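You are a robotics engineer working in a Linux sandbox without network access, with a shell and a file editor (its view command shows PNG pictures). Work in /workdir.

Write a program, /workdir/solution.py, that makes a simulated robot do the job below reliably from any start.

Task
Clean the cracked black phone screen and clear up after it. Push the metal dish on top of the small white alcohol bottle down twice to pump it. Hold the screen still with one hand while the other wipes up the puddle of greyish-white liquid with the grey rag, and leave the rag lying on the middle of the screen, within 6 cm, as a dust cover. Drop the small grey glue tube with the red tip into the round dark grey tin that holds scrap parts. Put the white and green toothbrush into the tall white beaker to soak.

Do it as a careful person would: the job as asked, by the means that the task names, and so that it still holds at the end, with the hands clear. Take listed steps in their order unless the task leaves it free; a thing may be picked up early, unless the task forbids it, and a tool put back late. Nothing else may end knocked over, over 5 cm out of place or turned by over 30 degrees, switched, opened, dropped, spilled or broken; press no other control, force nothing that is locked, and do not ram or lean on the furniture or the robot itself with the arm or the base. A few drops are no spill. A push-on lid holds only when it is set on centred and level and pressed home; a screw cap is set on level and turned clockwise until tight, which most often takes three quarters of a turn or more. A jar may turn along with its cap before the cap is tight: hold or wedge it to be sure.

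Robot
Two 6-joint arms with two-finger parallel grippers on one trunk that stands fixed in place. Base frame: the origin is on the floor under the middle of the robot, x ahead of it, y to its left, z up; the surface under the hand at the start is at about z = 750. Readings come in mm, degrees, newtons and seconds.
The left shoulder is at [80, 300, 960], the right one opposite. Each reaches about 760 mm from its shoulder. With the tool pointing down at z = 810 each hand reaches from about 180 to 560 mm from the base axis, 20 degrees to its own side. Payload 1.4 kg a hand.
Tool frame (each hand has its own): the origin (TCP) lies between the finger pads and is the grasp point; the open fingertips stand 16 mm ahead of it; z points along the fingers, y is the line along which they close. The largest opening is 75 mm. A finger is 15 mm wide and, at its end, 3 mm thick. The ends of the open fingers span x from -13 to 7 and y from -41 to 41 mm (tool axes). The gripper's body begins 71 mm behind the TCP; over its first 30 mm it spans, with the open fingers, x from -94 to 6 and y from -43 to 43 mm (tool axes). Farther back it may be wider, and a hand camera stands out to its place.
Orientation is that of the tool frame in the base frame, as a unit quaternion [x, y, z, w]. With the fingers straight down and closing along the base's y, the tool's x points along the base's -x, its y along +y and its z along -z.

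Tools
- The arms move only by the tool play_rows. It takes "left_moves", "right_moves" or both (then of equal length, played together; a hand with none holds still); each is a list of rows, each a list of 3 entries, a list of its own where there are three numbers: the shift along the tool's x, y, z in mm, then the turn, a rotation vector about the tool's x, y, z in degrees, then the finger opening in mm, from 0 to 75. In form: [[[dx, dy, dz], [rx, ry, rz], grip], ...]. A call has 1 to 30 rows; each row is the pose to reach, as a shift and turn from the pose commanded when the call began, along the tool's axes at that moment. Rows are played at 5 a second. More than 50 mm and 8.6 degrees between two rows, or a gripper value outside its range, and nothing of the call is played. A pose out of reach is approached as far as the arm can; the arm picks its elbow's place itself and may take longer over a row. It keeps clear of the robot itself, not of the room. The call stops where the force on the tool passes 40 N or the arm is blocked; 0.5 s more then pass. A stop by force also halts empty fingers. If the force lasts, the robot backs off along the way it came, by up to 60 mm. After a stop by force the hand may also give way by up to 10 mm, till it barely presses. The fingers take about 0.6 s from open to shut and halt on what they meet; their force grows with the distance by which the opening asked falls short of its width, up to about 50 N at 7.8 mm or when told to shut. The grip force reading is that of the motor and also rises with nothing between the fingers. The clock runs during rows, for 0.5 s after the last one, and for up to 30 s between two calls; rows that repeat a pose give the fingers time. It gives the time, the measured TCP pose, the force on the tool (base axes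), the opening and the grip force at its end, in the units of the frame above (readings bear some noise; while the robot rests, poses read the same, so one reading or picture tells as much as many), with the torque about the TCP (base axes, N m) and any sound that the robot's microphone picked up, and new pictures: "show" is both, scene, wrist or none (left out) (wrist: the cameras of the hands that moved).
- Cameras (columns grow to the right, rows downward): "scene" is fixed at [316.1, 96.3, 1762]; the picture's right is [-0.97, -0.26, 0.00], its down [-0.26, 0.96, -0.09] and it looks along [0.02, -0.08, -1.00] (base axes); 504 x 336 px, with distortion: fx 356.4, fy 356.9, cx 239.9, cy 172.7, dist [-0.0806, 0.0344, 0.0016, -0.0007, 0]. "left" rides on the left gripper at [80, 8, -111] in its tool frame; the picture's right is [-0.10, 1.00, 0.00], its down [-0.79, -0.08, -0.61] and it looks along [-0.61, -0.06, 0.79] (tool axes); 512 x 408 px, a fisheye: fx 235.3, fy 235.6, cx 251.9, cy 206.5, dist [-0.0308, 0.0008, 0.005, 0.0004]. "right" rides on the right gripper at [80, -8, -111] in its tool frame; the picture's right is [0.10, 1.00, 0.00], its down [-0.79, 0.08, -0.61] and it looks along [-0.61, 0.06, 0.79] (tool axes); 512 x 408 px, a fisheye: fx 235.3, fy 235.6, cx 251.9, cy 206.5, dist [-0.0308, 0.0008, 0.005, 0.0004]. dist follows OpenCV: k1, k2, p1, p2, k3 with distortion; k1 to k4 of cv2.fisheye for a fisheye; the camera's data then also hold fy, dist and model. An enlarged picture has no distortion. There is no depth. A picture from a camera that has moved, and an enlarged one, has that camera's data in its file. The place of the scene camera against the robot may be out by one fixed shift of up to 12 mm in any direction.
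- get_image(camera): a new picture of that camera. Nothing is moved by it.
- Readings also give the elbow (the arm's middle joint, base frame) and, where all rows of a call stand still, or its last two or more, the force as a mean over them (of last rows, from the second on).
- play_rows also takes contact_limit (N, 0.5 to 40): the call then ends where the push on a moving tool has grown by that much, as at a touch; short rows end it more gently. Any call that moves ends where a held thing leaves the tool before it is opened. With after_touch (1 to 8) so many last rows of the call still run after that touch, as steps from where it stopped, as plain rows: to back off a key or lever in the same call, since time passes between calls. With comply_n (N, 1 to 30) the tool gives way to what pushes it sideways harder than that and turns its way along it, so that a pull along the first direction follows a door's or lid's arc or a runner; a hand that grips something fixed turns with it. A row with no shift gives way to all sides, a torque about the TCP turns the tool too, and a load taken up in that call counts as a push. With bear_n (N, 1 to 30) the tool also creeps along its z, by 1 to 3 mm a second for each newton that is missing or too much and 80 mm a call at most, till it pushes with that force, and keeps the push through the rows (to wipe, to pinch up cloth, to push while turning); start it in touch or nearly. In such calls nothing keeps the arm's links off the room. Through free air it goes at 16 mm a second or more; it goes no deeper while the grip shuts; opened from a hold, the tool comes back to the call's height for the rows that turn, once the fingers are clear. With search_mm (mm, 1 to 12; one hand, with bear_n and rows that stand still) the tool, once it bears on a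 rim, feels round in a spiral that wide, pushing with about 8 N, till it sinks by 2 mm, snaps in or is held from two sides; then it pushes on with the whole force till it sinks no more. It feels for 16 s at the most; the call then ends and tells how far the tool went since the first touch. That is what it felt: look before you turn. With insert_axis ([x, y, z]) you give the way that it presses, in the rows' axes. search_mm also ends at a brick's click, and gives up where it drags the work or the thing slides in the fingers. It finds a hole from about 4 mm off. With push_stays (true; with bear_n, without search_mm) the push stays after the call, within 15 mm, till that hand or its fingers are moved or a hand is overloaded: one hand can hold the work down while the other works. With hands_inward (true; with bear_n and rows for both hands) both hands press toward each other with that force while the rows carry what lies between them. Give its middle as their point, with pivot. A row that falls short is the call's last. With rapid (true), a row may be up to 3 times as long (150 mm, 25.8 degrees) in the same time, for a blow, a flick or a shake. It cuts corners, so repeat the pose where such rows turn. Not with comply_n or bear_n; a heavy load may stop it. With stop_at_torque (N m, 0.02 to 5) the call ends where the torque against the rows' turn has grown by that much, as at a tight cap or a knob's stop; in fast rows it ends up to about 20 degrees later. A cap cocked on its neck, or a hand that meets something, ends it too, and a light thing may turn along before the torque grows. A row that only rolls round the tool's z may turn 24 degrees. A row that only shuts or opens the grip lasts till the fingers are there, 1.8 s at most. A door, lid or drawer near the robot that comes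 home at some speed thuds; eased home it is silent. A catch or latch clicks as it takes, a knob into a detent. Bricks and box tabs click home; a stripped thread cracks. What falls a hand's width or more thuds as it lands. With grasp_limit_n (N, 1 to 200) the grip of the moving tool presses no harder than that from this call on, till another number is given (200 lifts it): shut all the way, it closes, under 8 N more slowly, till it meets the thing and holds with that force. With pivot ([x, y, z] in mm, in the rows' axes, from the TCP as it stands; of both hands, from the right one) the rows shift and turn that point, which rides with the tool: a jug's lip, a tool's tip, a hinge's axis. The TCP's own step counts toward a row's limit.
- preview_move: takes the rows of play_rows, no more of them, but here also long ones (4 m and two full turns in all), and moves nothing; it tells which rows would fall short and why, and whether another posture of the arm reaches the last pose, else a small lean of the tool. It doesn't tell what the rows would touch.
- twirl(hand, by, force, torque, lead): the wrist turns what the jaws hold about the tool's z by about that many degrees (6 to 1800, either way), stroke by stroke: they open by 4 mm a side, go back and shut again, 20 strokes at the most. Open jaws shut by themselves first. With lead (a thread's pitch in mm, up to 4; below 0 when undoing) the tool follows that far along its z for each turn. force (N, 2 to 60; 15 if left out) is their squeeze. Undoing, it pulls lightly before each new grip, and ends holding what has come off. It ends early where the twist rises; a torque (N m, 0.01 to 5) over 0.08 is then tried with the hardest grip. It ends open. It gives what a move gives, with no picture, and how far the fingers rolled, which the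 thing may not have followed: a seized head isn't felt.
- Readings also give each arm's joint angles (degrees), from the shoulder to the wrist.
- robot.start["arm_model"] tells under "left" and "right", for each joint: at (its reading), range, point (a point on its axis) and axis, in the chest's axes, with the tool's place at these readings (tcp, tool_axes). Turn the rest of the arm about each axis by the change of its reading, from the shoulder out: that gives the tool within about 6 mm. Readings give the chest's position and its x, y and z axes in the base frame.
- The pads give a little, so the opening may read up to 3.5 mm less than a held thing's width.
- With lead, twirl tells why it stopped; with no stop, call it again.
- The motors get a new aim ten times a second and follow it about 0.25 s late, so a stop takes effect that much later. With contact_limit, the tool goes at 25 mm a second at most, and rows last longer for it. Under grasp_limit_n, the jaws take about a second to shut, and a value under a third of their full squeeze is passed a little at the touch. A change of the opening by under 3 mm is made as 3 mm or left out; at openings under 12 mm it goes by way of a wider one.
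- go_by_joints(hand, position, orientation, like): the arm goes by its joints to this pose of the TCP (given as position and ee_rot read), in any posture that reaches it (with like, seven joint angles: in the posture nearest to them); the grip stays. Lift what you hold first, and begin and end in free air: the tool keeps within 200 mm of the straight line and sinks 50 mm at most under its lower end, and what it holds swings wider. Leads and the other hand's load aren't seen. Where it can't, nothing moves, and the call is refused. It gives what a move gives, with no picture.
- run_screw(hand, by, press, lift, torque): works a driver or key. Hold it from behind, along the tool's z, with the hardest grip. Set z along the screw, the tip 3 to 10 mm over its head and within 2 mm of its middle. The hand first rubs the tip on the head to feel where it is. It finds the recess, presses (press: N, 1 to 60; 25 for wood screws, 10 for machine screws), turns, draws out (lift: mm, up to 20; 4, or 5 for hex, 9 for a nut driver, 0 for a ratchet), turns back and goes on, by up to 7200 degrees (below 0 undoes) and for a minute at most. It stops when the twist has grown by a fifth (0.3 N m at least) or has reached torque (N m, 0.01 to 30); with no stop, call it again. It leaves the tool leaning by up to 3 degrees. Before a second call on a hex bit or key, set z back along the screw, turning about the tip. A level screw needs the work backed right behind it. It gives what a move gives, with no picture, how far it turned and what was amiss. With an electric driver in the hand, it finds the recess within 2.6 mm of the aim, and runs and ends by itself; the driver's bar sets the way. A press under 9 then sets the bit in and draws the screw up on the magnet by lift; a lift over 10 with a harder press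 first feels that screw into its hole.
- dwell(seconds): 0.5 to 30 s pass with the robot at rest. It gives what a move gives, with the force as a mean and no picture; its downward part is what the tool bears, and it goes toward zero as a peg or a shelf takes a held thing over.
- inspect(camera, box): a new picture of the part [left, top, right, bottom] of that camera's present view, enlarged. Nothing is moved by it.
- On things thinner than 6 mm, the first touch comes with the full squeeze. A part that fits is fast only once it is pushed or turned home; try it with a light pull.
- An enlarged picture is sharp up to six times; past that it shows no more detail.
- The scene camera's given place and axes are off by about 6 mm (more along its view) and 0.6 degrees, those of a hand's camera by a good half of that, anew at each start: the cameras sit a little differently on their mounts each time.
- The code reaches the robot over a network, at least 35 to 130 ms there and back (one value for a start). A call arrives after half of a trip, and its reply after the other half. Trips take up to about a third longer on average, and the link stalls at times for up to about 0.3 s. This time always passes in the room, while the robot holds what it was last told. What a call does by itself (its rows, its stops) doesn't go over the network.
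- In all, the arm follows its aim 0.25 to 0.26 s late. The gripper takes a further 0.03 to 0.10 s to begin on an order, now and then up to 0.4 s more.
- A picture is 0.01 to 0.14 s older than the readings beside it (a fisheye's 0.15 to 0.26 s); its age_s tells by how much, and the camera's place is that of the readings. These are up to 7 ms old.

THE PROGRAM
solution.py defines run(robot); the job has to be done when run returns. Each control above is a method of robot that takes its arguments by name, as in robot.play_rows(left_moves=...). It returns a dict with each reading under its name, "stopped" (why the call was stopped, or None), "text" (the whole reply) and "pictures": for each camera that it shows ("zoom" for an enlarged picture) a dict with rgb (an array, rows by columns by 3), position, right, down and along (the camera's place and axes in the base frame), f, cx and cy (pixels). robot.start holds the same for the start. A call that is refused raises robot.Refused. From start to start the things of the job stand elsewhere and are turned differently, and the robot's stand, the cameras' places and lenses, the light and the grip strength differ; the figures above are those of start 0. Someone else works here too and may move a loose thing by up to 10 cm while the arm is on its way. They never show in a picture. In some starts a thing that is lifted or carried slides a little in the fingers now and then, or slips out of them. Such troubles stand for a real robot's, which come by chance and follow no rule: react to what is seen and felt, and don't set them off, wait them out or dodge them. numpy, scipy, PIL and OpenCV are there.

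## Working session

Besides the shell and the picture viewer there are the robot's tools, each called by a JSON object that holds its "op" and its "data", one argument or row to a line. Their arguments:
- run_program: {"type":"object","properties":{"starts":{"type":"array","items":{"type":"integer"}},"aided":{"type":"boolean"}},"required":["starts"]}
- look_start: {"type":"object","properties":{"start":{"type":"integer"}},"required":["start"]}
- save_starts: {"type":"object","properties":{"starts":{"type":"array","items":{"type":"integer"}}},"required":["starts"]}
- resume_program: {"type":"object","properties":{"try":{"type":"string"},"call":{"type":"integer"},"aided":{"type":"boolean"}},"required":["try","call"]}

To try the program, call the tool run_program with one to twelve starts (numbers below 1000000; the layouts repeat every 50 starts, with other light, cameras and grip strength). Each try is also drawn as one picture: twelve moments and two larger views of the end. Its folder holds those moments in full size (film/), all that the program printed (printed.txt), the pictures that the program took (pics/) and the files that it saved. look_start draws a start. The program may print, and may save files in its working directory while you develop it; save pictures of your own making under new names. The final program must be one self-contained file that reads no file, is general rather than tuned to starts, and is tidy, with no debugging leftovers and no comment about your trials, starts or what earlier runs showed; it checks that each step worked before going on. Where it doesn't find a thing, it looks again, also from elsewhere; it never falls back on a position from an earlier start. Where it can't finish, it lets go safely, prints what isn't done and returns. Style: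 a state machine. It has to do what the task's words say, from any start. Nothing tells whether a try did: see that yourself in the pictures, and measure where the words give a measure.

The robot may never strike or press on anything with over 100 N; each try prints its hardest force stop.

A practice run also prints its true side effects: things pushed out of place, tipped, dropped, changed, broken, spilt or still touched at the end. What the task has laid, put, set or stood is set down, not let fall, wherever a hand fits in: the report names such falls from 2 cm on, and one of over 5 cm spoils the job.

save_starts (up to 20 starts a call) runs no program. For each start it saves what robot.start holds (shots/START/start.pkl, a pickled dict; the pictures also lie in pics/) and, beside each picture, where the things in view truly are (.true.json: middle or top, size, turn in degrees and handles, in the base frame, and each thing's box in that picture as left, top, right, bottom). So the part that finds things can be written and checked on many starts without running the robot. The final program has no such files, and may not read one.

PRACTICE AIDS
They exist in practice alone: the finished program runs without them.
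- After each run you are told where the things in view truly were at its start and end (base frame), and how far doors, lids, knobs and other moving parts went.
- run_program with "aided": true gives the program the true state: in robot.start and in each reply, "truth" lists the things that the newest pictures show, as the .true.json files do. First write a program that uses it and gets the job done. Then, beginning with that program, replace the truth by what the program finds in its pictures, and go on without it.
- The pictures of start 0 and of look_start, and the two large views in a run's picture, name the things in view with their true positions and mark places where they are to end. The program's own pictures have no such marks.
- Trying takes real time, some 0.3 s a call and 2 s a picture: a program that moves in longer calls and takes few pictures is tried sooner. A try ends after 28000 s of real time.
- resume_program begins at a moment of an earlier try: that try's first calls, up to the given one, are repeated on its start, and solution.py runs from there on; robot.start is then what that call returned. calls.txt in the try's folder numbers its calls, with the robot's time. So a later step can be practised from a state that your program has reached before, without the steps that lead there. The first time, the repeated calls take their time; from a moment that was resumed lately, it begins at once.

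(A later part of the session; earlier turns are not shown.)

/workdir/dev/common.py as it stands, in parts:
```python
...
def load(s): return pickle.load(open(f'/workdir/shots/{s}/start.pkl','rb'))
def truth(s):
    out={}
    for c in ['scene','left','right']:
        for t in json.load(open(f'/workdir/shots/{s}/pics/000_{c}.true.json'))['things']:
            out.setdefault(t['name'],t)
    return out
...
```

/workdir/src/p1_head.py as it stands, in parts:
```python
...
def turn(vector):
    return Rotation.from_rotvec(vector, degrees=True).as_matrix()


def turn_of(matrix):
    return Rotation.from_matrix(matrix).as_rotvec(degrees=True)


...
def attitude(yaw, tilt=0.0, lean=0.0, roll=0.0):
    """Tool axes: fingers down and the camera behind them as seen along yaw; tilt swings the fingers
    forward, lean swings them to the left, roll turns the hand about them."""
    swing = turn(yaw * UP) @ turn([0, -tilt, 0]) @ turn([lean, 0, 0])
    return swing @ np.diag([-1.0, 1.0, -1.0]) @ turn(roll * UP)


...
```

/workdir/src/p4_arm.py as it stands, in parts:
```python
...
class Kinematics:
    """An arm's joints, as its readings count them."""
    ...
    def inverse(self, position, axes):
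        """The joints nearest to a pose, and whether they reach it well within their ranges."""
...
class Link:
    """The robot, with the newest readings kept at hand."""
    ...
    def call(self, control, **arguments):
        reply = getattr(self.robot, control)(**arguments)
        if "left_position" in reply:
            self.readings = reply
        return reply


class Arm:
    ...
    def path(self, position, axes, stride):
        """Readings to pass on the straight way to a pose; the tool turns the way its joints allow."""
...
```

```bash
cd /workdir; cat src/p4_arm.py
```

```text
# -------------------------------------------------------------------------------------------- arms

class Kinematics:
    """An arm's joints, as its readings count them."""

    def __init__(self, start, name):
        model, chest = start["arm_model"][name], np.array(start["chest position"])
        self.real = np.linalg.norm(model["axis"], axis=1) > 0.5
        self.rest, self.range = np.array(model["at"])[self.real], np.array(model["range"])[self.real]
        self.pivots, self.shafts = np.array(model["point"])[self.real] + chest, np.array(model["axis"])[self.real]
        self.tool = np.array(model["tcp"]) + chest, Rotation.from_matrix(np.array(model["tool_axes"]).T).as_matrix()

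    def forward(self, joints):
        """The tool's position and axes, and each joint's pivot and shaft."""
        rotation, shift, pivots, shafts = np.eye(3), np.zeros(3), [], []
        for pivot, shaft, step in zip(self.pivots, self.shafts, turn(self.shafts * (joints - self.rest)[:, None])):
            pivots.append(rotation @ pivot + shift)
            shafts.append(rotation @ shaft)
            rotation = rotation @ step
            shift = pivots[-1] - rotation @ pivot
        return rotation @ self.tool[0] + shift, rotation @ self.tool[1], np.array(pivots), np.array(shafts)

    def inverse(self, position, axes):
        """The joints nearest to a pose, and whether they reach it well within their ranges."""
        joints = self.rest.copy()
        low, high = self.range[:, 0] + [4, 4, 20, 4, 4, 5], self.range[:, 1] - [4, 4, 4, 3, 4, 5]
        for _ in range(30):
            at, facing, pivots, shafts = self.forward(joints)
            miss = np.r_[position - at, 3 * turn_of(axes @ facing.T)]
            if np.linalg.norm(miss) < 0.5:
                return joints, True
            slope = np.r_[np.radians(np.cross(shafts, at - pivots).T), 3 * shafts.T]
            step = np.linalg.solve(slope.T @ slope + 0.02 * np.eye(6), slope.T @ miss)
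            joints = np.clip(joints + step * min(1, 25 / np.abs(step).max()), low, high)
        return joints, False


class Link:
    """The robot, with the newest readings kept at hand."""

    def __init__(self, robot):
        self.robot, self.readings = robot, robot.start

    def call(self, control, **arguments):
        reply = getattr(self.robot, control)(**arguments)
        if "left_position" in reply:
            self.readings = reply
        return reply


class Arm:
    """One arm, moved in the chart's frame.

    The readings miss the true pose. That error is modelled (joint offsets, sag, a shift and turn of the chart
    and of the tool) and refined by a Kalman filter with each picture that can be matched against the chart."""

    ERROR_SPREAD = np.r_[1, 1, 1, 2, 2, 3, 0, 0.7, 0.7, 2, 2, 0, 9, 9, 4, 0.4, 0.4, 0.6, 2, 2, 2, 1.5, 1.5, 1.5]
    ERROR_DRIFT = np.r_[0.08, 0.08, 0.08, 0.15, 0.15, 0.15, np.zeros(6), 0.6, 0.6, 0.6, 0.1, 0.1, 0.1, np.zeros(6)]

    def __init__(self, link, name):
        self.link, self.name, self.side = link, name, 1 if name == "left" else -1
        self.kinematics = Kinematics(link.readings, name)
        self.grip = self.read("gripper_width").clip(0, 75)
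        self.error, self.doubt = np.zeros(len(self.ERROR_SPREAD)), np.diag(self.ERROR_SPREAD ** 2)
        *self.mount, self.mount_quality = fit_mount(link.readings["pictures"][name], *self.read_pose(), self.grip)

    def read(self, what):
        return np.array(self.link.readings[f"{self.name}_{what}"], float)

    def read_pose(self):
        return self.read("position"), Rotation.from_quat(self.read("ee_rot")).as_matrix()

    def joints(self):
        return self.read("joint angles")[self.kinematics.real]

    def opening(self):
        return float(self.read("gripper_width"))

    def sensitivity(self, joints):
        """How each term of the error model shifts and turns the tool."""
        at, axes, pivots, shafts = self.kinematics.forward(joints)
        by_joint = np.r_[np.radians(np.cross(shafts, at - pivots).T), shafts.T]
        load = np.sum(np.cross(at + axes @ [-44, 0, -110] - pivots, -UP) * shafts, 1) / 300
        by_chart = np.eye(6)
        by_chart[:3, 3:] = np.radians(np.cross(np.eye(3), at - [400, 0, TABLE_Z]).T)
        return np.c_[by_joint, by_joint * load, by_chart, np.kron(np.eye(2), axes)]

    def pose(self):
        """Where the tool truly is."""
        position, axes = self.read_pose()
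        change = self.sensitivity(self.joints()) @ self.error
        return position + change[:3], turn(change[3:]) @ axes

    def tips(self):
        position, axes = self.pose()
        return position + FINGER_TIP * axes[:, 2]

    def aim(self, position, axes):
        """The readings and joints at which the tool is truly in this pose, and whether it can be."""
        change = self.sensitivity(self.kinematics.inverse(position, axes)[0]) @ self.error
        position, axes = position - change[:3], turn(-change[3:]) @ axes
        return position, axes, *self.kinematics.inverse(position, axes)

    def reaches(self, position, axes):
        return self.kinematics.inverse(position, axes)[1] and self.aim(position, axes)[3]

    def bearing(self, place):
        return yaw_of(place - self.kinematics.pivots[0])

    def path(self, position, axes, stride):
        """Readings to pass on the straight way to a pose; the tool turns the way its joints allow."""
        start, facing = self.read_pose()
        position, axes, joints, _ = self.aim(position, axes)
        travel = joints - self.joints()
        turning = np.linalg.norm(turn_of(facing.T @ axes))
        if turning > 20:
            turning = np.linalg.norm(travel[[0, 4, 5]], 1) + abs(travel[1] + travel[2] + travel[3])
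        count = int(max(np.linalg.norm(position - start) / stride, turning / 7.5)) + 1
        shares = np.arange(count + 1) / count
        by_joints = [self.kinematics.forward(self.joints() + travel * share)[1] for share in shares]
        first, last = turn_of(by_joints[0].T @ facing), turn_of(by_joints[-1].T @ axes)
        return [(start + (position - start) * share, middle @ turn(first + (last - first) * share))
                for share, middle in zip(shares[1:], by_joints[1:])]

    def play(self, poses, **options):
        """Plays readings to pass; tells why the arm stopped early, if it did."""
        (position, axes), rows = self.read_pose(), []
        for place, facing in poses:
            rows.append([(axes.T @ (place - position)).tolist(), turn_of(axes.T @ facing).tolist(), float(self.grip)])
        reply = self.link.call("play_rows", **{f"{self.name}_moves": rows}, **options)
        trace("play", self.name, len(rows), options, "tips", self.tips(), "F", self.read("wrist_force"), "w", self.opening(), reply["stopped"], reply["time_s"])
        return reply["stopped"]

    def move(self, position, axes=None, stride=35, within=None):
        """Goes straight to a pose through free air and, if asked, works off what friction leaves."""
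        axes = self.pose()[1] if axes is None else axes
        for attempt in range(8):
            poses = self.path(position, axes, stride)
            if self.play(poses[:20]):
                raise Trouble(f"the {self.name} arm was stopped on its way")
            if len(poses) <= 20 and (within is None or np.linalg.norm(self.pose()[0] - position) < within or attempt > 3):
                return

    def shift(self, offset, stride=35):
        self.move(self.pose()[0] + offset, stride=stride)

    def feel(self, position, axes, force, **options):
        """Goes slowly toward a pose; tells whether it met something on the way."""
        return bool(self.play(self.path(position, axes, 5)[:30], contact_limit=force, **options))

    def set_grip(self, opening, **options):
        self.grip = opening
        self.play([self.read_pose()] * 2, **options)

    def hide_in(self, view):
        """Marks what this hand covers in a view."""
        position, axes = self.pose()
        parts = [finger_corners(self.opening(), side) for side in (-1, 1)]
        for part in parts + [box_points([8, -94], [-50, 50], [-66, -200])]:
            view.hide(position + part @ axes.T, 3)

    def view(self, picture):
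        """This hand's picture with the camera's best known pose."""
        view, (position, axes) = View(picture), self.pose()
        view.position, view.axes = position + axes @ self.mount[0], axes @ self.mount[1]
        rows, columns = np.indices(view.usable.shape)
        view.usable[np.hypot(columns - view.centre[0], rows - view.centre[1]) > 1.02 * view.focal[0]] = 0
        self.hide_in(view)
        return view

    def learn(self, charts, view):
        """Matches a view against the charts and refines the error model by it."""
        effect = self.sensitivity(self.joints())
        self.doubt = self.doubt + np.diag(self.ERROR_DRIFT ** 2)
        expected = effect @ self.doubt @ effect.T
        found = register(charts, view, self.pose()[0], expected)
        trace("learn", self.name, self.pose()[0], "sd", np.sqrt(np.diag(expected)), "->", found and found[0], found and np.sqrt(np.diag(found[1])))
        if found:
            gain = self.doubt @ effect.T @ np.linalg.inv(expected)
            self.error = self.error + gain @ found[0]
            self.doubt = self.doubt - gain @ (expected - found[1]) @ gain.T
        return bool(found)

    def look(self, charts, load=None):
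        """A fresh view from this hand; load gives the corners of what it holds, in the tool frame."""
        view = self.view(self.link.call("get_image", camera=self.name)["pictures"][self.name])
        if load is not None:
            position, axes = self.pose()
            view.hide(position + load @ axes.T)
        self.learn(charts, view)
        return view


def tool_at(tips, axes):
    """The tool's position that puts the middle of the fingertips here."""
    return tips - FINGER_TIP * axes[:, 2]


def clearance(points, solids, rings=()):
    """The least gap between points and upright cylinders, each given as (place, radius, top); rings are hollow."""
    gaps = [np.maximum(apart(points, place) - radius, points[:, 2] - top).min() for place, radius, top in solids]
    gaps += [np.maximum(np.abs(apart(points, place) - radius) - 2, points[:, 2] - top).min() for place, radius, top in rings]
    return min(gaps, default=np.inf)
```

```bash
cd /workdir; cat src/p5_job.py; cat dev/build.py dev/lib.py dev/common.py dev/pics.py; cat dev/x1.py
```

```text
# ----------------------------------------------------------------------------------------- the job

FINDERS = {"screen": find_screen, "beaker": find_beaker, "dish": find_dish, "tin": find_tin, "tube": find_tube,
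           "brush": find_brush, "rag": find_rag}


class Job:
    def __init__(self, robot):
        self.link = Link(robot)
        self.left, self.right = Arm(self.link, "left"), Arm(self.link, "right")
        self.things, self.charts, self.camera_lift = {}, None, 0.0

    # -- seeing

    def scene_view(self, picture):
        view = View(picture)
        view.position[2] += self.camera_lift
        return view

    def scene_views(self, area, zoom=3.0):
        """Enlarged pictures of the scene camera that cover an area of the bench."""
        whole = self.scene_view(self.link.call("get_image", camera="scene")["pictures"]["scene"])
        size = np.array(whole.rgb.shape[1::-1])
        tile = np.round(size / zoom)
        pixels = whole.project(box_points(np.arange(*area[:, 0], 15), np.arange(*area[:, 1], 15), [TABLE_Z]))
        low, high = np.maximum(pixels.min(0) - 4, 0), np.minimum(pixels.max(0) + 4, size)
        counts = np.maximum(np.ceil((high - low - 8) / (tile - 8)), 1).astype(int)
        views = [whole]
        for corner in itertools.product(*map(np.linspace, low, high - tile, counts)):
            corner = np.clip(np.round(corner), 0, size - tile)
            if np.all((pixels > corner + 6) & (pixels < corner + tile - 6), 1).sum() > 12:
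                box = [int(value) for value in (*corner, *(corner + tile))]
                views.append(self.scene_view(self.link.call("inspect", camera="scene", box=box)["pictures"]["zoom"]))
        return views

    def spot(self, name, views, area):
        """Looks for a thing in these views and notes where it is."""
        found = FINDERS[name](views, area)
        trace("spot", name, found)
        if found:
            self.things[name] = found
        return found

    def obstacles(self, but=()):
        shapes = {"beaker": (BEAKER_RADIUS + 1, BEAKER_TOP), "dish": (BOTTLE_RADIUS, DISH_TOP),
                  "tin": (TIN_RADIUS + 1, TABLE_Z + TIN_HEIGHT), "rag": (40, MAT_Z + 35)}
        return [(self.things[name].place, *shape) for name, shape in shapes.items()
                if name in self.things and name not in but]

    # -- moving

    def travel(self, arm, position, axes, within=None):
        """Goes to a pose by a way that is high enough for the hand to clear what stands on the bench."""
        hand = hand_points(max(arm.opening(), arm.grip))
        start, facing = arm.pose()
        way = arm.path(position, axes, 25)
        for lift in range(0, 200, 20):
            level = min(start[2], position[2]) + lift
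            points = np.concatenate([at_height(place, max(place[2], level)) + hand @ turned.T for place, turned in way])
            if clearance(points, self.obstacles()) > 28 and points[:, 2].min() > MAT_Z + 25:
                break
        trace("travel", arm.name, position, "lift", lift)
        if level > start[2] + 5:
            arm.move(at_height(start, level), facing)
        if level > position[2] + 5:
            arm.move(at_height(position, level), axes)
        arm.move(position, axes, within=within)

    def park(self, arm):
        self.travel(arm, np.array([300.0, 325.0 * arm.side, 1080.0]), attitude(0, 35))

    # -- states

    def survey(self):
        first = self.link.readings
        for arm in (self.left, self.right):
            self.park(arm)
        views = self.scene_views(np.array([[230.0, -380.0], [800.0, 380.0]]))
        screen = find_screen(views, BENCH)
        height = views[0].position[2] - SCREEN_Z
        lift = height / screen_scale(views, screen) - height
        self.camera_lift += lift
        for view in views:
            view.position[2] += lift
        for name in FINDERS:
            if name == "rag":
                s = self.things["screen"]
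                self.things[name] = find_rag(views, BENCH, [np.array([s.point(a * 80, b * 37) for a in (-1, 1) for b in (-1, 1)]), cylinder(self.things["beaker"], 50, 866)])
            else:
                self.spot(name, views, BENCH)
        self.wet = self.things["screen"].local(wet_spots(views, self.things["screen"])[0])
        tall = [cylinder(Thing(place), radius + 2, top) for place, radius, top in self.obstacles()]
        self.charts = [Chart(views, 2.5, 8, 7, tall), Chart(views, 1.25, 10, 13, tall)]
        now, self.link.readings = self.link.readings, first
        for arm in (self.left, self.right):
            arm.learn(self.charts, arm.view(first["pictures"][arm.name]))
        self.link.readings = now

    def pump_pose(self, arm):
        dish = self.things["dish"].place
        hand, options = hand_points(0), []
        for swing, tilt, roll in itertools.product(range(-30, 31, 10), range(20, 71, 5), (60, 75, 90, 105)):
            axes = attitude(arm.bearing(dish) + swing, tilt, 0, roll * arm.side)
            low = tool_at(dish - (DISH_STROKE - 2) * UP, axes)
            gap = clearance(low + hand @ axes.T, self.obstacles(but=["dish"]))
            options.append((min(gap, 30) - 0.25 * tilt - 0.1 * abs(swing) - 0.05 * abs(roll - 90), gap, low, axes, (swing, tilt, roll)))
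        for _, gap, low, axes, how in sorted(options, key=lambda option: -option[0]):
            if arm.reaches(low - 15 * UP, axes) and arm.reaches(low + 60 * UP, axes):
                trace("pump pose", how, gap)
                return axes


def run(robot):
    job = Job(robot)
    job.survey()
import sys,glob,re
mode=sys.argv[1]
files=sorted(glob.glob('/workdir/src/p*.py'))
if len(sys.argv)>2: files=files+[sys.argv[2]]
src=''.join(open(f).read() for f in files)
if mode=='final':
    src=''.join(l for l in src.splitlines(True) if not l.strip().startswith('trace('))
    assert 'trace' not in src.replace('np.trace','')
else:
    src+='''

import pickle, traceback
np.set_printoptions(suppress=True,linewidth=250,precision=1)
_T=[]; _L=[]
def trace(*a):
    _T.append('%3d '%len(_L)+' '.join(('%.2f'%x if isinstance(x,(float,np.floating)) else str(x)) for x in a))
class _Rec:
    def __init__(s,r): s.r=r; s.start=r.start; s.Refused=r.Refused; _L.append(('start',{},r.start))
    def __getattr__(s,n):
        def f(**k):
            o=getattr(s.r,n)(**k); _L.append((n,k,o)); return o
        return f
_run=run
def run(robot):
    try: _run(_Rec(robot))
    except Exception: print(traceback.format_exc()[-1500:])
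    finally:
        open('trace.txt','w').write('\\n'.join(_T)+'\\n'); pickle.dump(_L,open('log.pkl','wb'))
'''
open('/workdir/solution.py','w').write(src)
compile(src,'solution.py','exec')
from common import *
import glob
TR=[]
def trace(*a): TR.append(a)
for f in sorted(glob.glob('/workdir/src/p*.py')): exec(compile(open(f).read(),f,'exec'))
np.set_printoptions(suppress=True,linewidth=220,precision=1)
def fmt(a): return ' '.join(('%.2f'%x if isinstance(x,(float,np.floating)) else str(x)) for x in a)
import pickle, json, numpy as np, cv2, glob, os
from PIL import Image
def load(s): return pickle.load(open(f'/workdir/shots/{s}/start.pkl','rb'))
def truth(s):
    out={}
    for c in ['scene','left','right']:
        for t in json.load(open(f'/workdir/shots/{s}/pics/000_{c}.true.json'))['things']:
            out.setdefault(t['name'],t)
    return out
def save(name,rgb): Image.fromarray(np.ascontiguousarray(rgb)).save(f'/workdir/view/{name}.png')
def grid(ims,cols):
    h=max(i.shape[0] for i in ims); w=max(i.shape[1] for i in ims)
    rows=(len(ims)+cols-1)//cols
    o=np.zeros((rows*h,cols*w,3),np.uint8)
    for k,i in enumerate(ims):
        o[k//cols*h:k//cols*h+i.shape[0],k%cols*w:k%cols*w+i.shape[1]]=i
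    return o
def project(cam,P):
    P=np.asarray(P,float); d=P-np.asarray(cam['position'],float)
    x=d@np.asarray(cam['right']); y=d@np.asarray(cam['down']); z=d@np.asarray(cam['along'])
    m=cam.get('model'); k=cam.get('dist')
    if m=='fisheye':
        r=np.hypot(x,y)+1e-9; th=np.arctan2(r,z); t2=th*th
        td=th*(1+t2*(k[0]+t2*(k[1]+t2*(k[2]+t2*k[3]))))
        u=x/r*td; v=y/r*td
    else:
        u=x/z; v=y/z
        if m=='radial':
            r2=u*u+v*v; g=1+r2*(k[0]+r2*(k[1]+r2*k[4]))
            u,v=u*g+2*k[2]*u*v+k[3]*(r2+2*u*u), v*g+k[2]*(r2+2*v*v)+2*k[3]*u*v
    return np.stack([cam['cx']+cam['f']*u,cam['cy']+cam.get('fy',cam['f'])*v],-1)
def ortho(cam,x0,x1,y0,y1,z,res):
    xs=np.arange(x1,x0,-res); ys=np.arange(y1,y0,-res)
    X,Y=np.meshgrid(xs,ys,indexing='ij')
    uv=project(cam,np.stack([X,Y,np.full_like(X,z)],-1)).astype(np.float32)
    return cv2.remap(cam['rgb'],uv[...,0],uv[...,1],cv2.INTER_CUBIC)
# usage: pics.py rundir cols scale idx idx ...   (trace index = log position+1)
from common import *
import sys
L=pickle.load(open(sys.argv[1]+'/log.pkl','rb')); ims=[]
for a in sys.argv[4:]:
    r=L[int(a)-1][2]
    for c,p in r['pictures'].items():
        im=p['rgb'].copy()
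        if c in('left','right'): im=im[:300]
        im=cv2.resize(im,None,fx=float(sys.argv[3]),fy=float(sys.argv[3]),interpolation=cv2.INTER_AREA if float(sys.argv[3])<1 else cv2.INTER_CUBIC)
        cv2.putText(im,a+c[0],(3,14),0,.5,(255,255,0),1); ims.append(im)
save('g1',grid(ims,int(sys.argv[2])))
def now(job,name,key):
    r=job.link.call('get_image',camera='scene')
    return [t.get(key) for t in r['truth'] if t['name']==name]
def run(robot):
    job=Job(robot); job.survey(); L,R=job.left,job.right
    L.grip=0
    axes=job.pump_pose(L); dish=job.things['dish'].place
    job.travel(L,tool_at(dish+45*UP,axes),axes)
    v=L.look(job.charts); job.spot('dish',[v],around(dish,140)); job.spot('beaker',[v],around(job.things['beaker'].place,150))
    dish=job.things['dish'].place
    L.move(tool_at(dish+15*UP,axes),axes,within=2); L.look(job.charts); L.move(tool_at(dish+12*UP,axes),axes,within=2)
    for i in range(12):
        L.play([(L.read_pose()[0]-3*UP,L.read_pose()[1])]*2)
        v=L.look(job.charts)
        trace('  dish',[t.get('now') for t in _L[-1][2]['truth'] if 'dish' in t['name']],L.tips()-dish)
        if L.read('wrist_force')[2]>22: break
    L.move(tool_at(dish+15*UP,axes),axes,within=2)
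    for f in (4,8,14):
        L.feel(tool_at(dish-25*UP,axes),axes,f); L.look(job.charts)
        trace('  dish',f,[t.get('now') for t in _L[-1][2]['truth'] if 'dish' in t['name']],L.tips()-dish, _L[-2][2]['text'][:200].replace('\n','|'))
        L.move(tool_at(dish+15*UP,axes),axes,within=2)
    L.shift(50*UP)
    s=job.things['screen']; yaw=(s.yaw+0)%180-90; s=Thing(s.place,yaw+90)
    axes=attitude(yaw,0,-30); spot=s.point(60)
    job.travel(L,tool_at(spot+50*UP,axes),axes); v=L.look(job.charts); job.spot('screen',[v],around(s.place,200))
    L.move(tool_at(spot+12*UP,axes),axes,within=2)
    L.feel(tool_at(spot-15*UP,axes),axes,4); L.look(job.charts)
    try: L.play([L.read_pose()]*5,bear_n=6,push_stays=True,insert_axis=(L.read_pose()[1].T@-UP).tolist())
    except robot.Refused as e: trace('refused',e); L.play([L.read_pose()]*5,bear_n=6,push_stays=True)
    trace(_L[-1][2]['text'][:300].replace('\n','|')); L.look(job.charts)
    rag=job.things['rag']; trace(rag); axes=attitude((rag.yaw+90)%180-90)
    job.travel(R,tool_at(at_height(rag.place,815),axes),axes); v=R.look(job.charts); job.spot('rag',[v],around(rag.place,150))
    R.grip=62
    R.move(tool_at(at_height(rag.place,790),axes),axes,within=2)
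    R.move(tool_at(at_height(rag.place,761),axes),axes,within=2,stride=10); R.look(job.charts)
    R.set_grip(0); R.look(job.charts); R.shift(50*UP); R.look(job.charts); L.look(job.charts)
    axes=attitude(yaw,0,12)
    R.move(tool_at(s.point(-55)+35*UP,axes),axes,within=2); L.look(job.charts)
    R.feel(tool_at(s.point(-55)-5*UP,axes),axes,4); L.look(job.charts); R.look(job.charts)
    for lane,u in ((0,5),(-18,5),(-18,-55),(12,-55),(12,5)):
        z=R.tips()[2]
        R.play(R.path(tool_at(at_height(s.point(u,lane),z),axes),axes,10),bear_n=4); L.look(job.charts)
    R.shift(60*UP); R.shift([0,-80,30]); L.look(job.charts); R.look(job.charts); job.scene_views(around(s.place,110))
    trace('left F',L.read('wrist_force'))
    R.move(tool_at(s.point(-5)+35*UP,axes),axes,within=2); R.feel(tool_at(s.point(-5)+2*UP,axes),axes,3); R.set_grip(50); R.shift(80*UP); L.look(job.charts)
    job.park(R); L.shift(60*UP); job.park(L); job.scene_views(around(s.place,110))
```

View /workdir/start0/pics/000_scene.png

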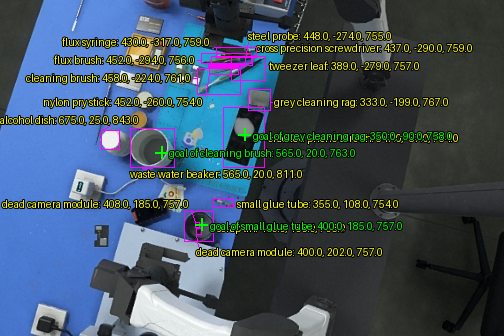

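```bash
cd /workdir; ls runs/006_start9 runs/006_start9/film; python3 - <<'E'
import json
t=json.load(open('shots/0/pics/000_scene.true.json'))
for x in t['things']: print({k:v for k,v in x.items() if k!='box'})
print([k for k in t if k!='things'])
E
nproc; free -g
```

```text
runs/006_start9:
calls.txt
film
film.png
log.pkl
pics
printed.txt
solution.py
trace.txt

runs/006_start9/film:
00_0s.png
01_18s.png
02_28s.png
03_45s.png
04_56s.png
05_67s.png
06_78s.png
07_88s.png
08_99s.png
09_114s.png
10_130s.png
11_131s.png
{'name': 'alcohol dish', 'centre': [675.0, 25.0, 843.0], 'moves': 'slides', 'axis': [0.0, 0.0, -1.0], 'now': -0.0, 'shut_open': [0.0, 7.0]}
{'name': 'grey cleaning rag', 'centre': [333.0, -199.0, 767.0], 'corners': [[360.0, -212.0, 774.0], [356.0, -174.0, 775.0], [302.0, -185.0, 762.0], [310.0, -222.0, 768.0]], 'top_z': 782.0, 'own_corners': [[302.0, -185.0, 762.0], [317.0, -173.0, 756.0], [308.0, -184.0, 756.0], [310.0, -199.0, 755.0]], 'lies_open': 0.3}
{'name': 'cracked phone screen', 'centre': [347.0, -87.0, 754.0], 'size': [160.0, 74.0, 2.0], 'yaw': -93.0, 'tilt': 0, 'foot_top_z': [753.0, 755.0]}
{'name': 'small glue tube', 'centre': [355.0, 108.0, 754.0], 'size': [56.0, 8.0, 7.0], 'yaw': -4.0, 'tilt': 0, 'foot_top_z': [750.0, 757.0]}
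{'name': 'scrap tin', 'centre': [400.0, 185.0, 768.0], 'size': [80.0, 78.0, 35.0], 'yaw': -90.0, 'tilt': 0, 'foot_top_z': [750.0, 785.0]}
{'name': 'cleaning brush', 'centre': [458.0, -224.0, 761.0], 'size': [135.0, 20.0, 18.0], 'yaw': 45.0, 'tilt': 3, 'foot_top_z': [748.0, 773.0]}
{'name': 'waste water beaker', 'centre': [565.0, 20.0, 811.0], 'size': [96.0, 94.0, 110.0], 'yaw': -90.0, 'tilt': 0, 'foot_top_z': [756.0, 866.0]}
{'name': 'cross precision screwdriver', 'centre': [437.0, -290.0, 759.0], 'size': [118.0, 13.0, 12.0], 'yaw': 26.0, 'tilt': 0, 'foot_top_z': [753.0, 765.0]}
{'name': 'tweezer leaf', 'centre': [389.0, -279.0, 757.0], 'moves': 'turns', 'axis': [0.74, -0.67, 0.0], 'pivot': [420.0, -246.0, 755.0], 'now': -0.0, 'shut_open': [0.0, 3.0]}
{'name': 'flux syringe', 'centre': [430.0, -317.0, 759.0], 'size': [117.0, 13.0, 13.0], 'yaw': 26.0, 'tilt': 0, 'foot_top_z': [753.0, 766.0]}
{'name': 'black tweezers', 'centre': [387.0, -282.0, 754.0], 'size': [122.0, 11.0, 2.0], 'yaw': -132.0, 'tilt': 0, 'foot_top_z': [753.0, 755.0]}
{'name': 'flux brush', 'centre': [452.0, -294.0, 756.0], 'size': [146.0, 8.0, 7.0], 'yaw': 26.0, 'tilt': 0, 'foot_top_z': [753.0, 760.0]}
{'name': 'steel probe', 'centre': [448.0, -274.0, 755.0], 'size': [105.0, 4.0, 4.0], 'yaw': 18.0, 'tilt': 0, 'foot_top_z': [752.0, 757.0]}
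{'name': 'nylon pry stick', 'centre': [452.0, -260.0, 754.0], 'size': [85.0, 9.0, 3.0], 'yaw': 26.0, 'tilt': 0, 'foot_top_z': [753.0, 756.0]}
{'name': 'dead camera module', 'centre': [400.0, 202.0, 757.0], 'size': [14.0, 12.0, 7.0], 'yaw': -90.0, 'tilt': 0, 'foot_top_z': [754.0, 761.0]}
{'name': 'dead camera module', 'centre': [408.0, 185.0, 757.0], 'size': [14.0, 12.0, 7.0], 'yaw': -70.0, 'tilt': 0, 'foot_top_z': [754.0, 761.0]}
['time_s']
2
               total        used        free      shared  buff/cache   available
Mem:               3           0           3           0           0           3
Swap:              0           0           0
```

View /workdir/runs/006_start9/film.png

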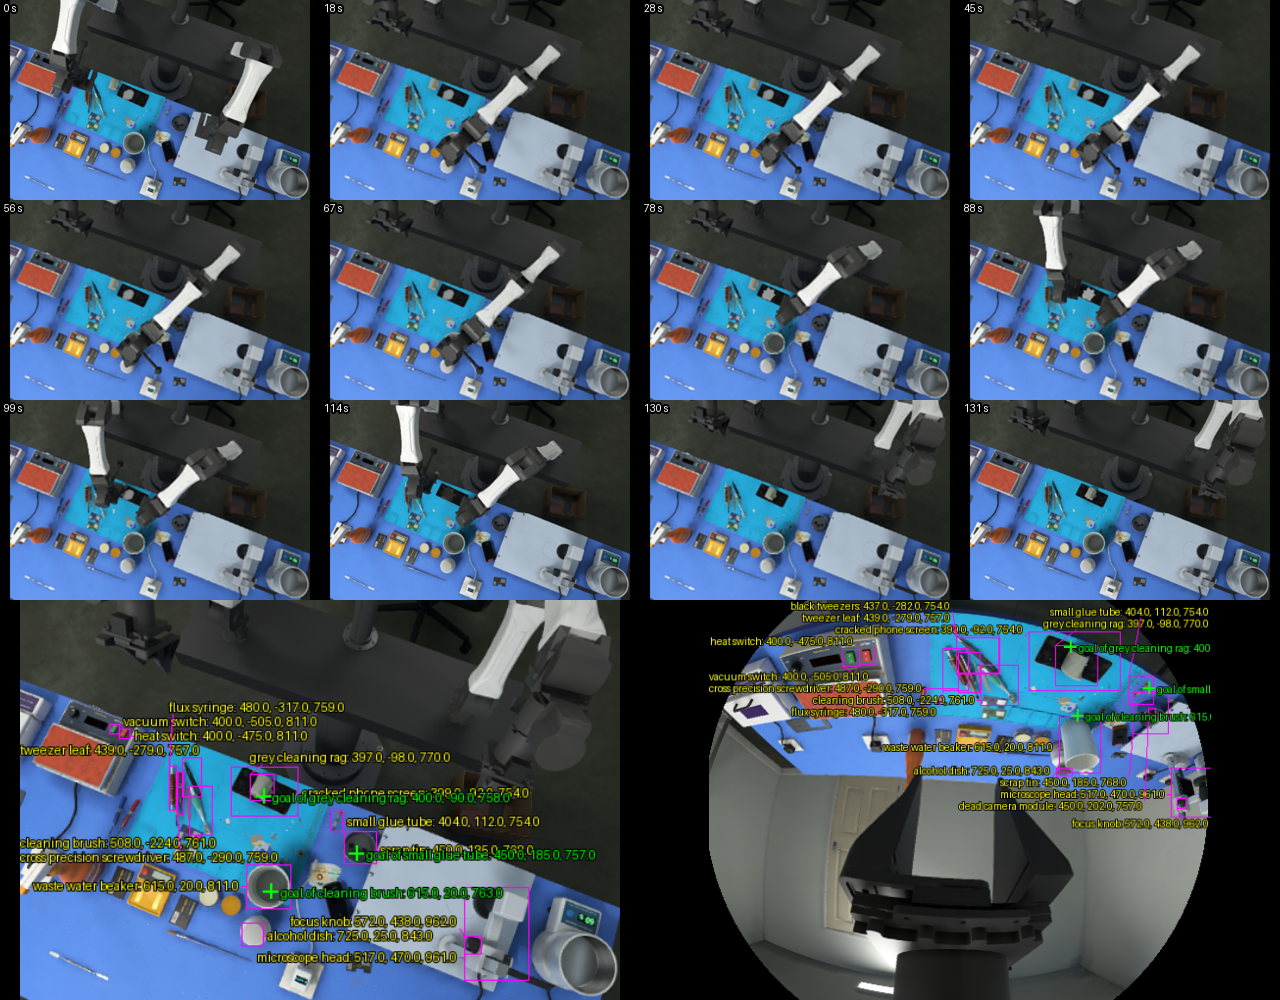

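```bash
cd /workdir; python3 - <<'E'
import sys; sys.path.insert(0,'dev')
from common import *
for s in range(30):
    t=truth(s)
    def g(n): 
        x=t.get(n)
        if not x: return '   -   '
        return '%d,%d'%tuple(x['centre'][:2])+('/%d'%x['yaw'] if 'yaw' in x and n not in('scrap tin','waste water beaker') else '')
    print(s,*[k[0]+':'+g(k[1]) for k in [('D','alcohol dish'),('Bk','waste water beaker'),('S','cracked phone screen'),('R','grey cleaning rag'),('Br','cleaning brush'),('Tu','small glue tube'),('Ti','scrap tin')]])
E
```

```text
0 D:675,25 Bk:565,20 S:347,-87/-93 R:333,-199 Br:458,-224/45 Tu:355,108/-4 Ti:400,185
1 D:675,125 Bk:565,120 S:347,13/-93 R:333,-99 Br:458,-124/45 Tu:413,218/-18 Ti:400,285
2 D:675,125 Bk:565,120 S:347,13/-93 R:333,-99 Br:458,-124/45 Tu:321,260/87 Ti:400,285
3 D:675,125 Bk:565,120 S:347,13/-93 R:333,-99 Br:458,-124/45 Tu:358,199/-143 Ti:400,285
4 D:675,75 Bk:565,70 S:347,-37/-93 R:333,-149 Br:458,-174/45 Tu:339,144/158 Ti:400,235
5 D:625,125 Bk:515,120 S:297,13/-93 R:283,-99 Br:408,-124/45 Tu:275,238/-64 Ti:350,285
6 D:625,25 Bk:515,20 S:297,-87/-93 R:283,-199 Br:408,-224/45 Tu:312,118/-1 Ti:350,185
7 D:675,75 Bk:565,70 S:347,-37/-93 R:333,-149 Br:458,-174/45 Tu:322,229/-131 Ti:400,235
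8 D:625,75 Bk:515,70 S:297,-37/-93 R:283,-149 Br:408,-174/45 Tu:346,158/-49 Ti:350,235
9 D:725,25 Bk:615,20 S:397,-87/-93 R:383,-199 Br:508,-224/45 Tu:404,112/-3 Ti:450,185
10 D:675,25 Bk:565,20 S:347,-87/-93 R:333,-199 Br:458,-224/45 Tu:316,116/-82 Ti:402,166
11 D:675,25 Bk:565,20 S:347,-87/-93 R:333,-199 Br:458,-224/45 Tu:389,111/21 Ti:400,185
12 D:725,75 Bk:615,70 S:397,-37/-93 R:383,-149 Br:508,-174/45 Tu:370,247/-152 Ti:450,235
13 D:725,75 Bk:615,70 S:397,-37/-93 R:383,-149 Br:508,-174/45 Tu:381,225/-114 Ti:450,235
14 D:675,125 Bk:565,120 S:347,13/-93 R:333,-99 Br:458,-124/45 Tu:391,202/15 Ti:400,285
15 D:725,25 Bk:615,20 S:397,-87/-93 R:383,-199 Br:508,-224/45 Tu:384,118/11 Ti:450,185
16 D:625,125 Bk:515,120 S:297,13/-93 R:283,-99 Br:408,-124/45 Tu:330,216/-164 Ti:350,285
17 D:625,25 Bk:515,20 S:297,-87/-93 R:283,-199 Br:408,-224/45 Tu:309,103/124 Ti:350,185
18 D:625,25 Bk:515,20 S:297,-87/-93 R:283,-199 Br:408,-224/45 Tu:275,138/-55 Ti:350,185
19 D:675,25 Bk:565,20 S:347,-87/-93 R:333,-199 Br:458,-224/45 Tu:322,162/-145 Ti:400,185
20 D:675,75 Bk:565,70 S:347,-37/-93 R:333,-149 Br:458,-174/45 Tu:324,152/-139 Ti:400,235
21 D:675,75 Bk:565,70 S:347,-37/-93 R:333,-149 Br:458,-174/45 Tu:331,234/100 Ti:400,235
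22 D:625,75 Bk:515,70 S:297,-37/-93 R:283,-149 Br:408,-174/45 Tu:383,154/116 Ti:292,212
23 D:675,25 Bk:565,20 S:347,-87/-93 R:333,-199 Br:458,-224/45 Tu:342,101/17 Ti:400,185
24 D:675,25 Bk:565,20 S:347,-87/-93 R:333,-199 Br:458,-224/45 Tu:353,125/178 Ti:400,185
25 D:675,75 Bk:565,70 S:347,-37/-93 R:333,-149 Br:458,-174/45 Tu:372,147/28 Ti:334,219
26 D:675,75 Bk:565,70 S:347,-37/-93 R:333,-149 Br:458,-174/45 Tu:380,168/176 Ti:400,235
27 D:625,125 Bk:515,120 S:297,13/-93 R:283,-99 Br:408,-124/45 Tu:280,249/-90 Ti:350,285
28 D:625,75 Bk:515,70 S:297,-37/-93 R:283,-149 Br:408,-174/45 Tu:290,184/94 Ti:350,235
29 D:625,25 Bk:515,20 S:297,-87/-93 R:283,-199 Br:408,-224/45 Tu:259,172/-79 Ti:350,185
```

```bash
cd /workdir/dev; cat > b1.py <<'E'
from lib import *
L=pickle.load(open('/workdir/runs/006_start9/log.pkl','rb'))
print(L[3][2]['text'][:1200] if 'text' in L[3][2] else '')
print(L[0][2]['arm_model']['left'])
for name in ('left','right'):
    K=Kinematics(L[0][2],name)
    P=np.array(L[0][2][name+'_position'],float); A=Rotation.from_quat(L[0][2][name+'_ee_rot']).as_matrix()
    print(name,P)
    prev=np.array(L[0][2][name+'_joint angles'])[K.real]; prevc=prev.copy()
    for i,(c,k,r) in enumerate(L):
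        if c!='play_rows' or name+'_moves' not in k: continue
        row=k[name+'_moves'][-1]
        if r['stopped'] or 'bear_n' in k: 
            print(i+1,'stopped/bear'); break
        P=P+A@row[0]; A=A@turn(row[1])
        qc,ok=K.inverse(P,A); q=np.array(r[name+'_joint angles'])[K.real]
        p=np.array(r[name+'_position'])
        qq,_=K.inverse(p,Rotation.from_quat(r[name+'_ee_rot']).as_matrix())
        print('%3d'%(i+1),ok,'dcmd',np.round(qc-prevc,2),'dq',np.round(q-prev,2),'lag',np.round(qc-qq,2),'mm',P-p)
        prev=q; prevc=qc
E
python3 b1.py | sed 's/  */ /g'
```

```text
taken
{'at': [-0.33, 26.71, 0.0, 93.18, 59.78, 90.33, -0.27], 'range': [[-148.0, 173.0], [-88.0, 118.0], [0.0, 0.0], [2.0, 175.0], [-88.0, 88.0], [2.0, 178.0], [-118.0, 118.0]], 'point': [[60.0, 300.0, -40.9], [80.0, 300.1, 0.0], [80.0, 300.1, 0.0], [198.6, 300.8, 235.8], [441.0, 302.2, 165.8], [480.9, 302.5, 92.0], [441.6, 302.4, 56.5]], 'axis': [[0.0, 0.0, -1.0], [-0.0058, 1.0, 0.0], [0.0, 0.0, 0.0], [-0.0058, 1.0, 0.0], [-0.0058, 1.0, 0.0], [1.0, 0.0058, 0.0058], [-0.0058, -0.0058, 1.0]], 'slides': [False, False, False, False, False, False, False], 'tcp': [398.4, 303.1, -74.8], 'tool_axes': [[-1.0, -0.0012, -0.0058], [-0.0012, 1.0, 0.0058], [0.0058, 0.0058, -1.0]]}
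left [398.4 302.9 885.1]
 2 True dcmd [ -7.6 -51.4 11.3 5.6 -4.8 -6.2] dq [ -6.8 -51.2 12.3 4.6 -4.2 -5.5] lag [-0.7 -0.2 -1. 1. -0.5 -0.6] mm [-2.4 1.6 4.7]
 11 False dcmd [ 32.5 99.6 -82.5 -22.5 -3.7 -76. ] dq [ 31.7 93. -84.5 -27.1 -3.1 -74.8] lag [ 0. 6.1 0. 5.4 -1.2 -1.8] mm [ 3.5 -5.2 -14.4]
 12 False dcmd [-0. 2.9 0. -7. -0.5 -2. ] dq [ 0. 5.7 3.1 -3. -0.6 -2. ] lag [ 0. 3.6 -2. 1.7 -1. -1.9] mm [ 8.1 -7. 5.3]
 14 True dcmd [ 0. -3.3 6.6 -11.8 -0. 0.1] dq [ -0.1 -1.5 10.4 -10.8 -0.2 -0.2] lag [ 0.1 1.9 -6.1 0.8 -1. -1.7] mm [10.3 -9.7 22.7]
 15 True dcmd [ 0.2 -2.1 1.7 -1.4 0.1 0.2] dq [ 0.3 -4. 3.6 -3.8 0.4 0.1] lag [ 0. 3.6 -7.8 3.1 -1.1 -1.6] mm [ 7.2 -7.3 7.5]
 16 True dcmd [-0.1 3.2 -4.8 4. -0. -0. ] dq [ 0. 0.4 -2. 2.3 -0.3 0. ] lag [ -0. 6.5 -10.7 4.8 -0.8 -1.5] mm [ 6.7 -5.1 -10.5]
 17 True dcmd [-0.1 2.5 -2.3 1.4 0.3 0.1] dq [ 0. 1.7 -0.6 0.4 0.2 0. ] lag [ -0.2 7.3 -12.2 5.7 -0.7 -1.4] mm [ 7. -3. -12.5]
 18 True dcmd [-0.1 0.3 -0.5 0.4 -0. 0. ] dq [-0.1 0.1 0.1 0.1 -0.1 0. ] lag [ -0.2 7.6 -13. 6. -0.8 -1.3] mm [ 7.9 -2.6 -11.7]
 20 True dcmd [-0.1 0.4 -0.7 -1.1 0. 0.1] dq [-0.1 0.8 -1.2 -0.2 0.2 0.1] lag [ -0.2 7.3 -12.6 5.3 -0.9 -1.3] mm [ 8.7 -3.6 -8.5]
 21 True dcmd [ 0. -0.9 1.5 -1.3 -0.1 -0. ] dq [ 0. 0.2 1.5 -2.2 0.1 0.1] lag [ -0.2 6.1 -12.3 6. -1. -1.5] mm [ 7.9 -4.3 0.7]
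 22 True dcmd [ 0.1 -0.7 -0.7 1.2 -0.1 -0.2] dq [-0.1 -0.6 -0.5 1.5 -0.3 -0.2] lag [ -0.1 6.1 -12.6 5.8 -1. -1.5] mm [ 8.7 -5.7 4.6]
 23 True dcmd [ 0.1 -0.2 0. -0.4 -0. -0. ] dq [ 0.2 0. 0. -0.2 0.1 0.1] lag [ -0.2 5.8 -12.4 5.4 -1.1 -1.6] mm [ 9.9 -5.2 7.6]
 24 True dcmd [-0.1 -0.2 0.2 -0.4 -0.1 -0.1] dq [ 0. -0.2 -0.4 0.2 0. 0. ] lag [ -0.3 5.6 -11.6 4.7 -1. -1.6] mm [10.2 -3.9 6. ]
 25 True dcmd [-0. -0.1 0.8 -0.7 -0. -0. ] dq [-0.1 0. -0.1 -0.1 0. 0. ] lag [ -0.2 5.7 -11. 4.3 -1. -1.6] mm [ 9.5 -4.9 2. ]
 27 True dcmd [-0. -0. 0.8 -0.7 -0. -0. ] dq [ 0.1 0.2 0.4 -0.8 0. 0. ] lag [ -0.2 5.4 -10.3 4.1 -1.1 -1.6] mm [ 9. -4.3 1.2]
 29 True dcmd [-0. -0. 0.7 -0.7 -0. -0. ] dq [-0.1 0. 0.5 -0.5 0. 0. ] lag [ -0.1 5.4 -10.4 4.1 -1. -1.5] mm [ 8.9 -5.3 1.2]
 31 True dcmd [-0. 0. 0.6 -0.7 -0. -0. ] dq [ 0. 0.1 0.2 -0.4 0. 0. ] lag [ -0.2 5.5 -10.2 4.2 -1. -1.6] mm [ 8.6 -4.9 -0.8]
 33 True dcmd [-0. 0. 0.6 -0.6 -0. -0. ] dq [ 0. 0. 0.1 -0.5 0. 0. ] lag [-0.2 5.4 -9.5 3.8 -1. -1.6] mm [ 7.9 -4.4 -4.7]
 35 True dcmd [-0. 0.1 0.6 -0.6 -0. -0. ] dq [ 0. 0.2 1.4 -2.1 0. 0. ] lag [ -0.1 5.2 -10.3 5.3 -1. -1.7] mm [ 6.8 -4.5 -0.9]
 37 True dcmd [-0. 0.1 0.6 -0.6 -0. -0. ] dq [ 0. 0. 0.1 -0.1 0. -0.1] lag [-0.1 5.3 -9.7 4.7 -1. -1.6] mm [ 6.7 -4.6 -3.8]
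 39 True dcmd [-0. 0.1 0.5 -0.6 -0. -0. ] dq [ 0. 0.1 0.2 -0.4 0. 0.1] lag [-0.2 5.4 -9.5 4.7 -1. -1.7] mm [ 6.4 -3.8 -6.6]
 41 True dcmd [-0. 0.1 0.5 -0.6 -0. -0. ] dq [ 0. 0. 0.4 -0.9 0. 0. ] lag [-0.2 5.4 -9.6 5.2 -1. -1.6] mm [ 5.7 -3.1 -8. ]
 43 True dcmd [-0. 0.1 0.5 -0.6 -0. -0. ] dq [ 0. 0. 0.1 -0.4 0. 0. ] lag [-0.2 5.4 -9. 4.8 -1. -1.5] mm [ 5.1 -2.7 -11.6]
 45 True dcmd [-0. 0.1 0.5 -0.6 -0. -0. ] dq [ 0. 0.1 0.8 -1.8 0.1 -0.1] lag [-0.2 5.5 -9.4 6. -1.1 -1.6] mm [ 3.3 -2.1 -13.5]
 47 True dcmd [-0. 0.1 0.5 -0.6 -0. -0. ] dq [ 0.2 -0.2 0.6 -0.8 0. 0. ] lag [-0.3 5.7 -9.4 6.1 -1.2 -1.5] mm [ 3.3 -0.6 -16.9]
 49 False dcmd [-0.1 2.4 -8.4 12. -0.4 -0.1] dq [-0.2 -0.2 -5. 10.6 -0.5 -0.2] lag [ -0.4 8.3 -12.7 7.4 -1.1 -1.5] mm [ 8.3 -2.4 -8.1]
 50 False dcmd [-0. -0.3 0. -1.6 -0.1 0.1] dq [-0.1 0.2 -0.9 -0.4 -0.2 0. ] lag [ -0.3 8. -12.3 6.6 -0.9 -1.4] mm [ 9.5 -3.4 -5.3]
 51 False dcmd [ 0.1 -0.3 0. -0.9 0.3 0.1] dq [ 0.1 0. 0. -0.8 0.3 0.2] lag [ -0.3 7.6 -12. 6.4 -1.1 -1.4] mm [ 8.6 -3.5 -4.6]
52 stopped/bear
right [ 397.6 -298.8 884.3]
 3 True dcmd [ -8.2 -51.3 11. 5.8 -4.8 -6.1] dq [ -7.9 -51.2 11.7 5.2 -4.5 -5.9] lag [-0.2 -0.2 -0.7 0.7 -0.1 -0.2] mm [-1.7 -0.5 3.7]
 84 True dcmd [ 23.7 52.8 -5. -13.2 3.2 17.4] dq [ 22.9 52.4 -5.3 -13.3 2.7 16.9] lag [ 0.5 0.3 -0.6 0.8 0.2 0.2] mm [-1.1 1.9 0.9]
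 85 True dcmd [ 0.3 2.7 1. -3.3 0.3 0.2] dq [ 0.5 2.9 0. -2.6 0.4 0.4] lag [ 0.4 -0. 0.7 -0.1 0.1 0.1] mm [-4.4 0.8 -2.3]
 87 True dcmd [ 0.2 2.5 3.3 -5.8 -0.2 0.1] dq [ 0.3 2.7 3. -5.6 0. 0.1] lag [ 0.3 -0.2 0.9 -0.2 0.1 0.1] mm [-5.2 0.1 -1.7]
 88 True dcmd [-0.1 3.4 2. -5.5 -0. 0. ] dq [-0.1 3.3 2.1 -5.6 0. -0.1] lag [ 0.3 -0.2 1. -0.1 0. 0.1] mm [-6.1 0. -1.7]
 90 True dcmd [0. 0. 0. 0. 0. 0.] dq [ 0. 0. 0.1 -0.1 0.2 0.1] lag [ 0.2 -0.1 0.8 0. -0.3 -0. ] mm [-5.4 0.8 -1.2]
 92 True dcmd [ 0. -6.1 -3.3 9.3 0.2 0.1] dq [ 0.1 -5. -2.4 8.9 0.1 0.1] lag [ 0.3 -1.2 -0.2 0.5 -0.1 -0.1] mm [1.2 2.4 7.5]
 95 True dcmd [ 0.7 3.1 -1.3 -7.6 -11.8 14.5] dq [ 0.5 1.8 -1.7 -7. -10.8 13.1] lag [ 0.4 0.1 0.2 -0.2 -1.1 1.4] mm [-3.1 6.1 0.3]
 96 True dcmd [ 0.1 1.2 0.4 -0.7 -1. 1.4] dq [ 0.2 1.5 0. -0.5 -0.9 1.2] lag [ 0.3 -0.1 0.7 -0.5 -1.4 1.7] mm [-4.2 5.9 0.5]
98 stopped/bear
```

```bash
cd /workdir/dev; cat > x2.py <<'E'

def run(robot):
    link=Link(robot); rng=np.random.default_rng(3)
    K={n:Kinematics(robot.start,n) for n in ('left','right')}
    for base in (dict(left=([380,230,930],attitude(0,0)),right=([380,-230,930],attitude(20,10))),
                 dict(left=([640,150,960],attitude(-30,55,0,90)),right=([520,-150,990],attitude(30,50)))):
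        for n in K:
            link.call('go_by_joints',hand=n,position=base[n][0],orientation=Rotation.from_matrix(base[n][1]).as_quat().tolist())
        cur={n:(np.array(base[n][0],float),base[n][1]) for n in K}
        for i in range(45):
            size=rng.choice([2,5,12,30]); count=int(rng.choice([1,2,4])); k={}
            for n in K:
                P,A=cur[n]
                d=rng.normal(size=3); d=d/np.linalg.norm(d)*size+0.15*min(1,size/12)*(np.array(base[n][0])-P)
                r=rng.normal(size=3)*size/12*(i%3==0)+0.2*turn_of(A.T@base[n][1])*(i%3==0)
                r=r*min(1,8/np.linalg.norm(r+1e-9))
                k[n+'_moves']=[[(A.T@d*(j+1)/count).tolist(),(r*(j+1)/count).tolist(),75] for j in range(count)]
                cur[n]=(P+d,A@turn(r))
            link.call('play_rows',**k)
            if i%9==0: link.call('dwell',seconds=1.0)
E
python3 build.py dev x2.py
```

```text
(no output)
```

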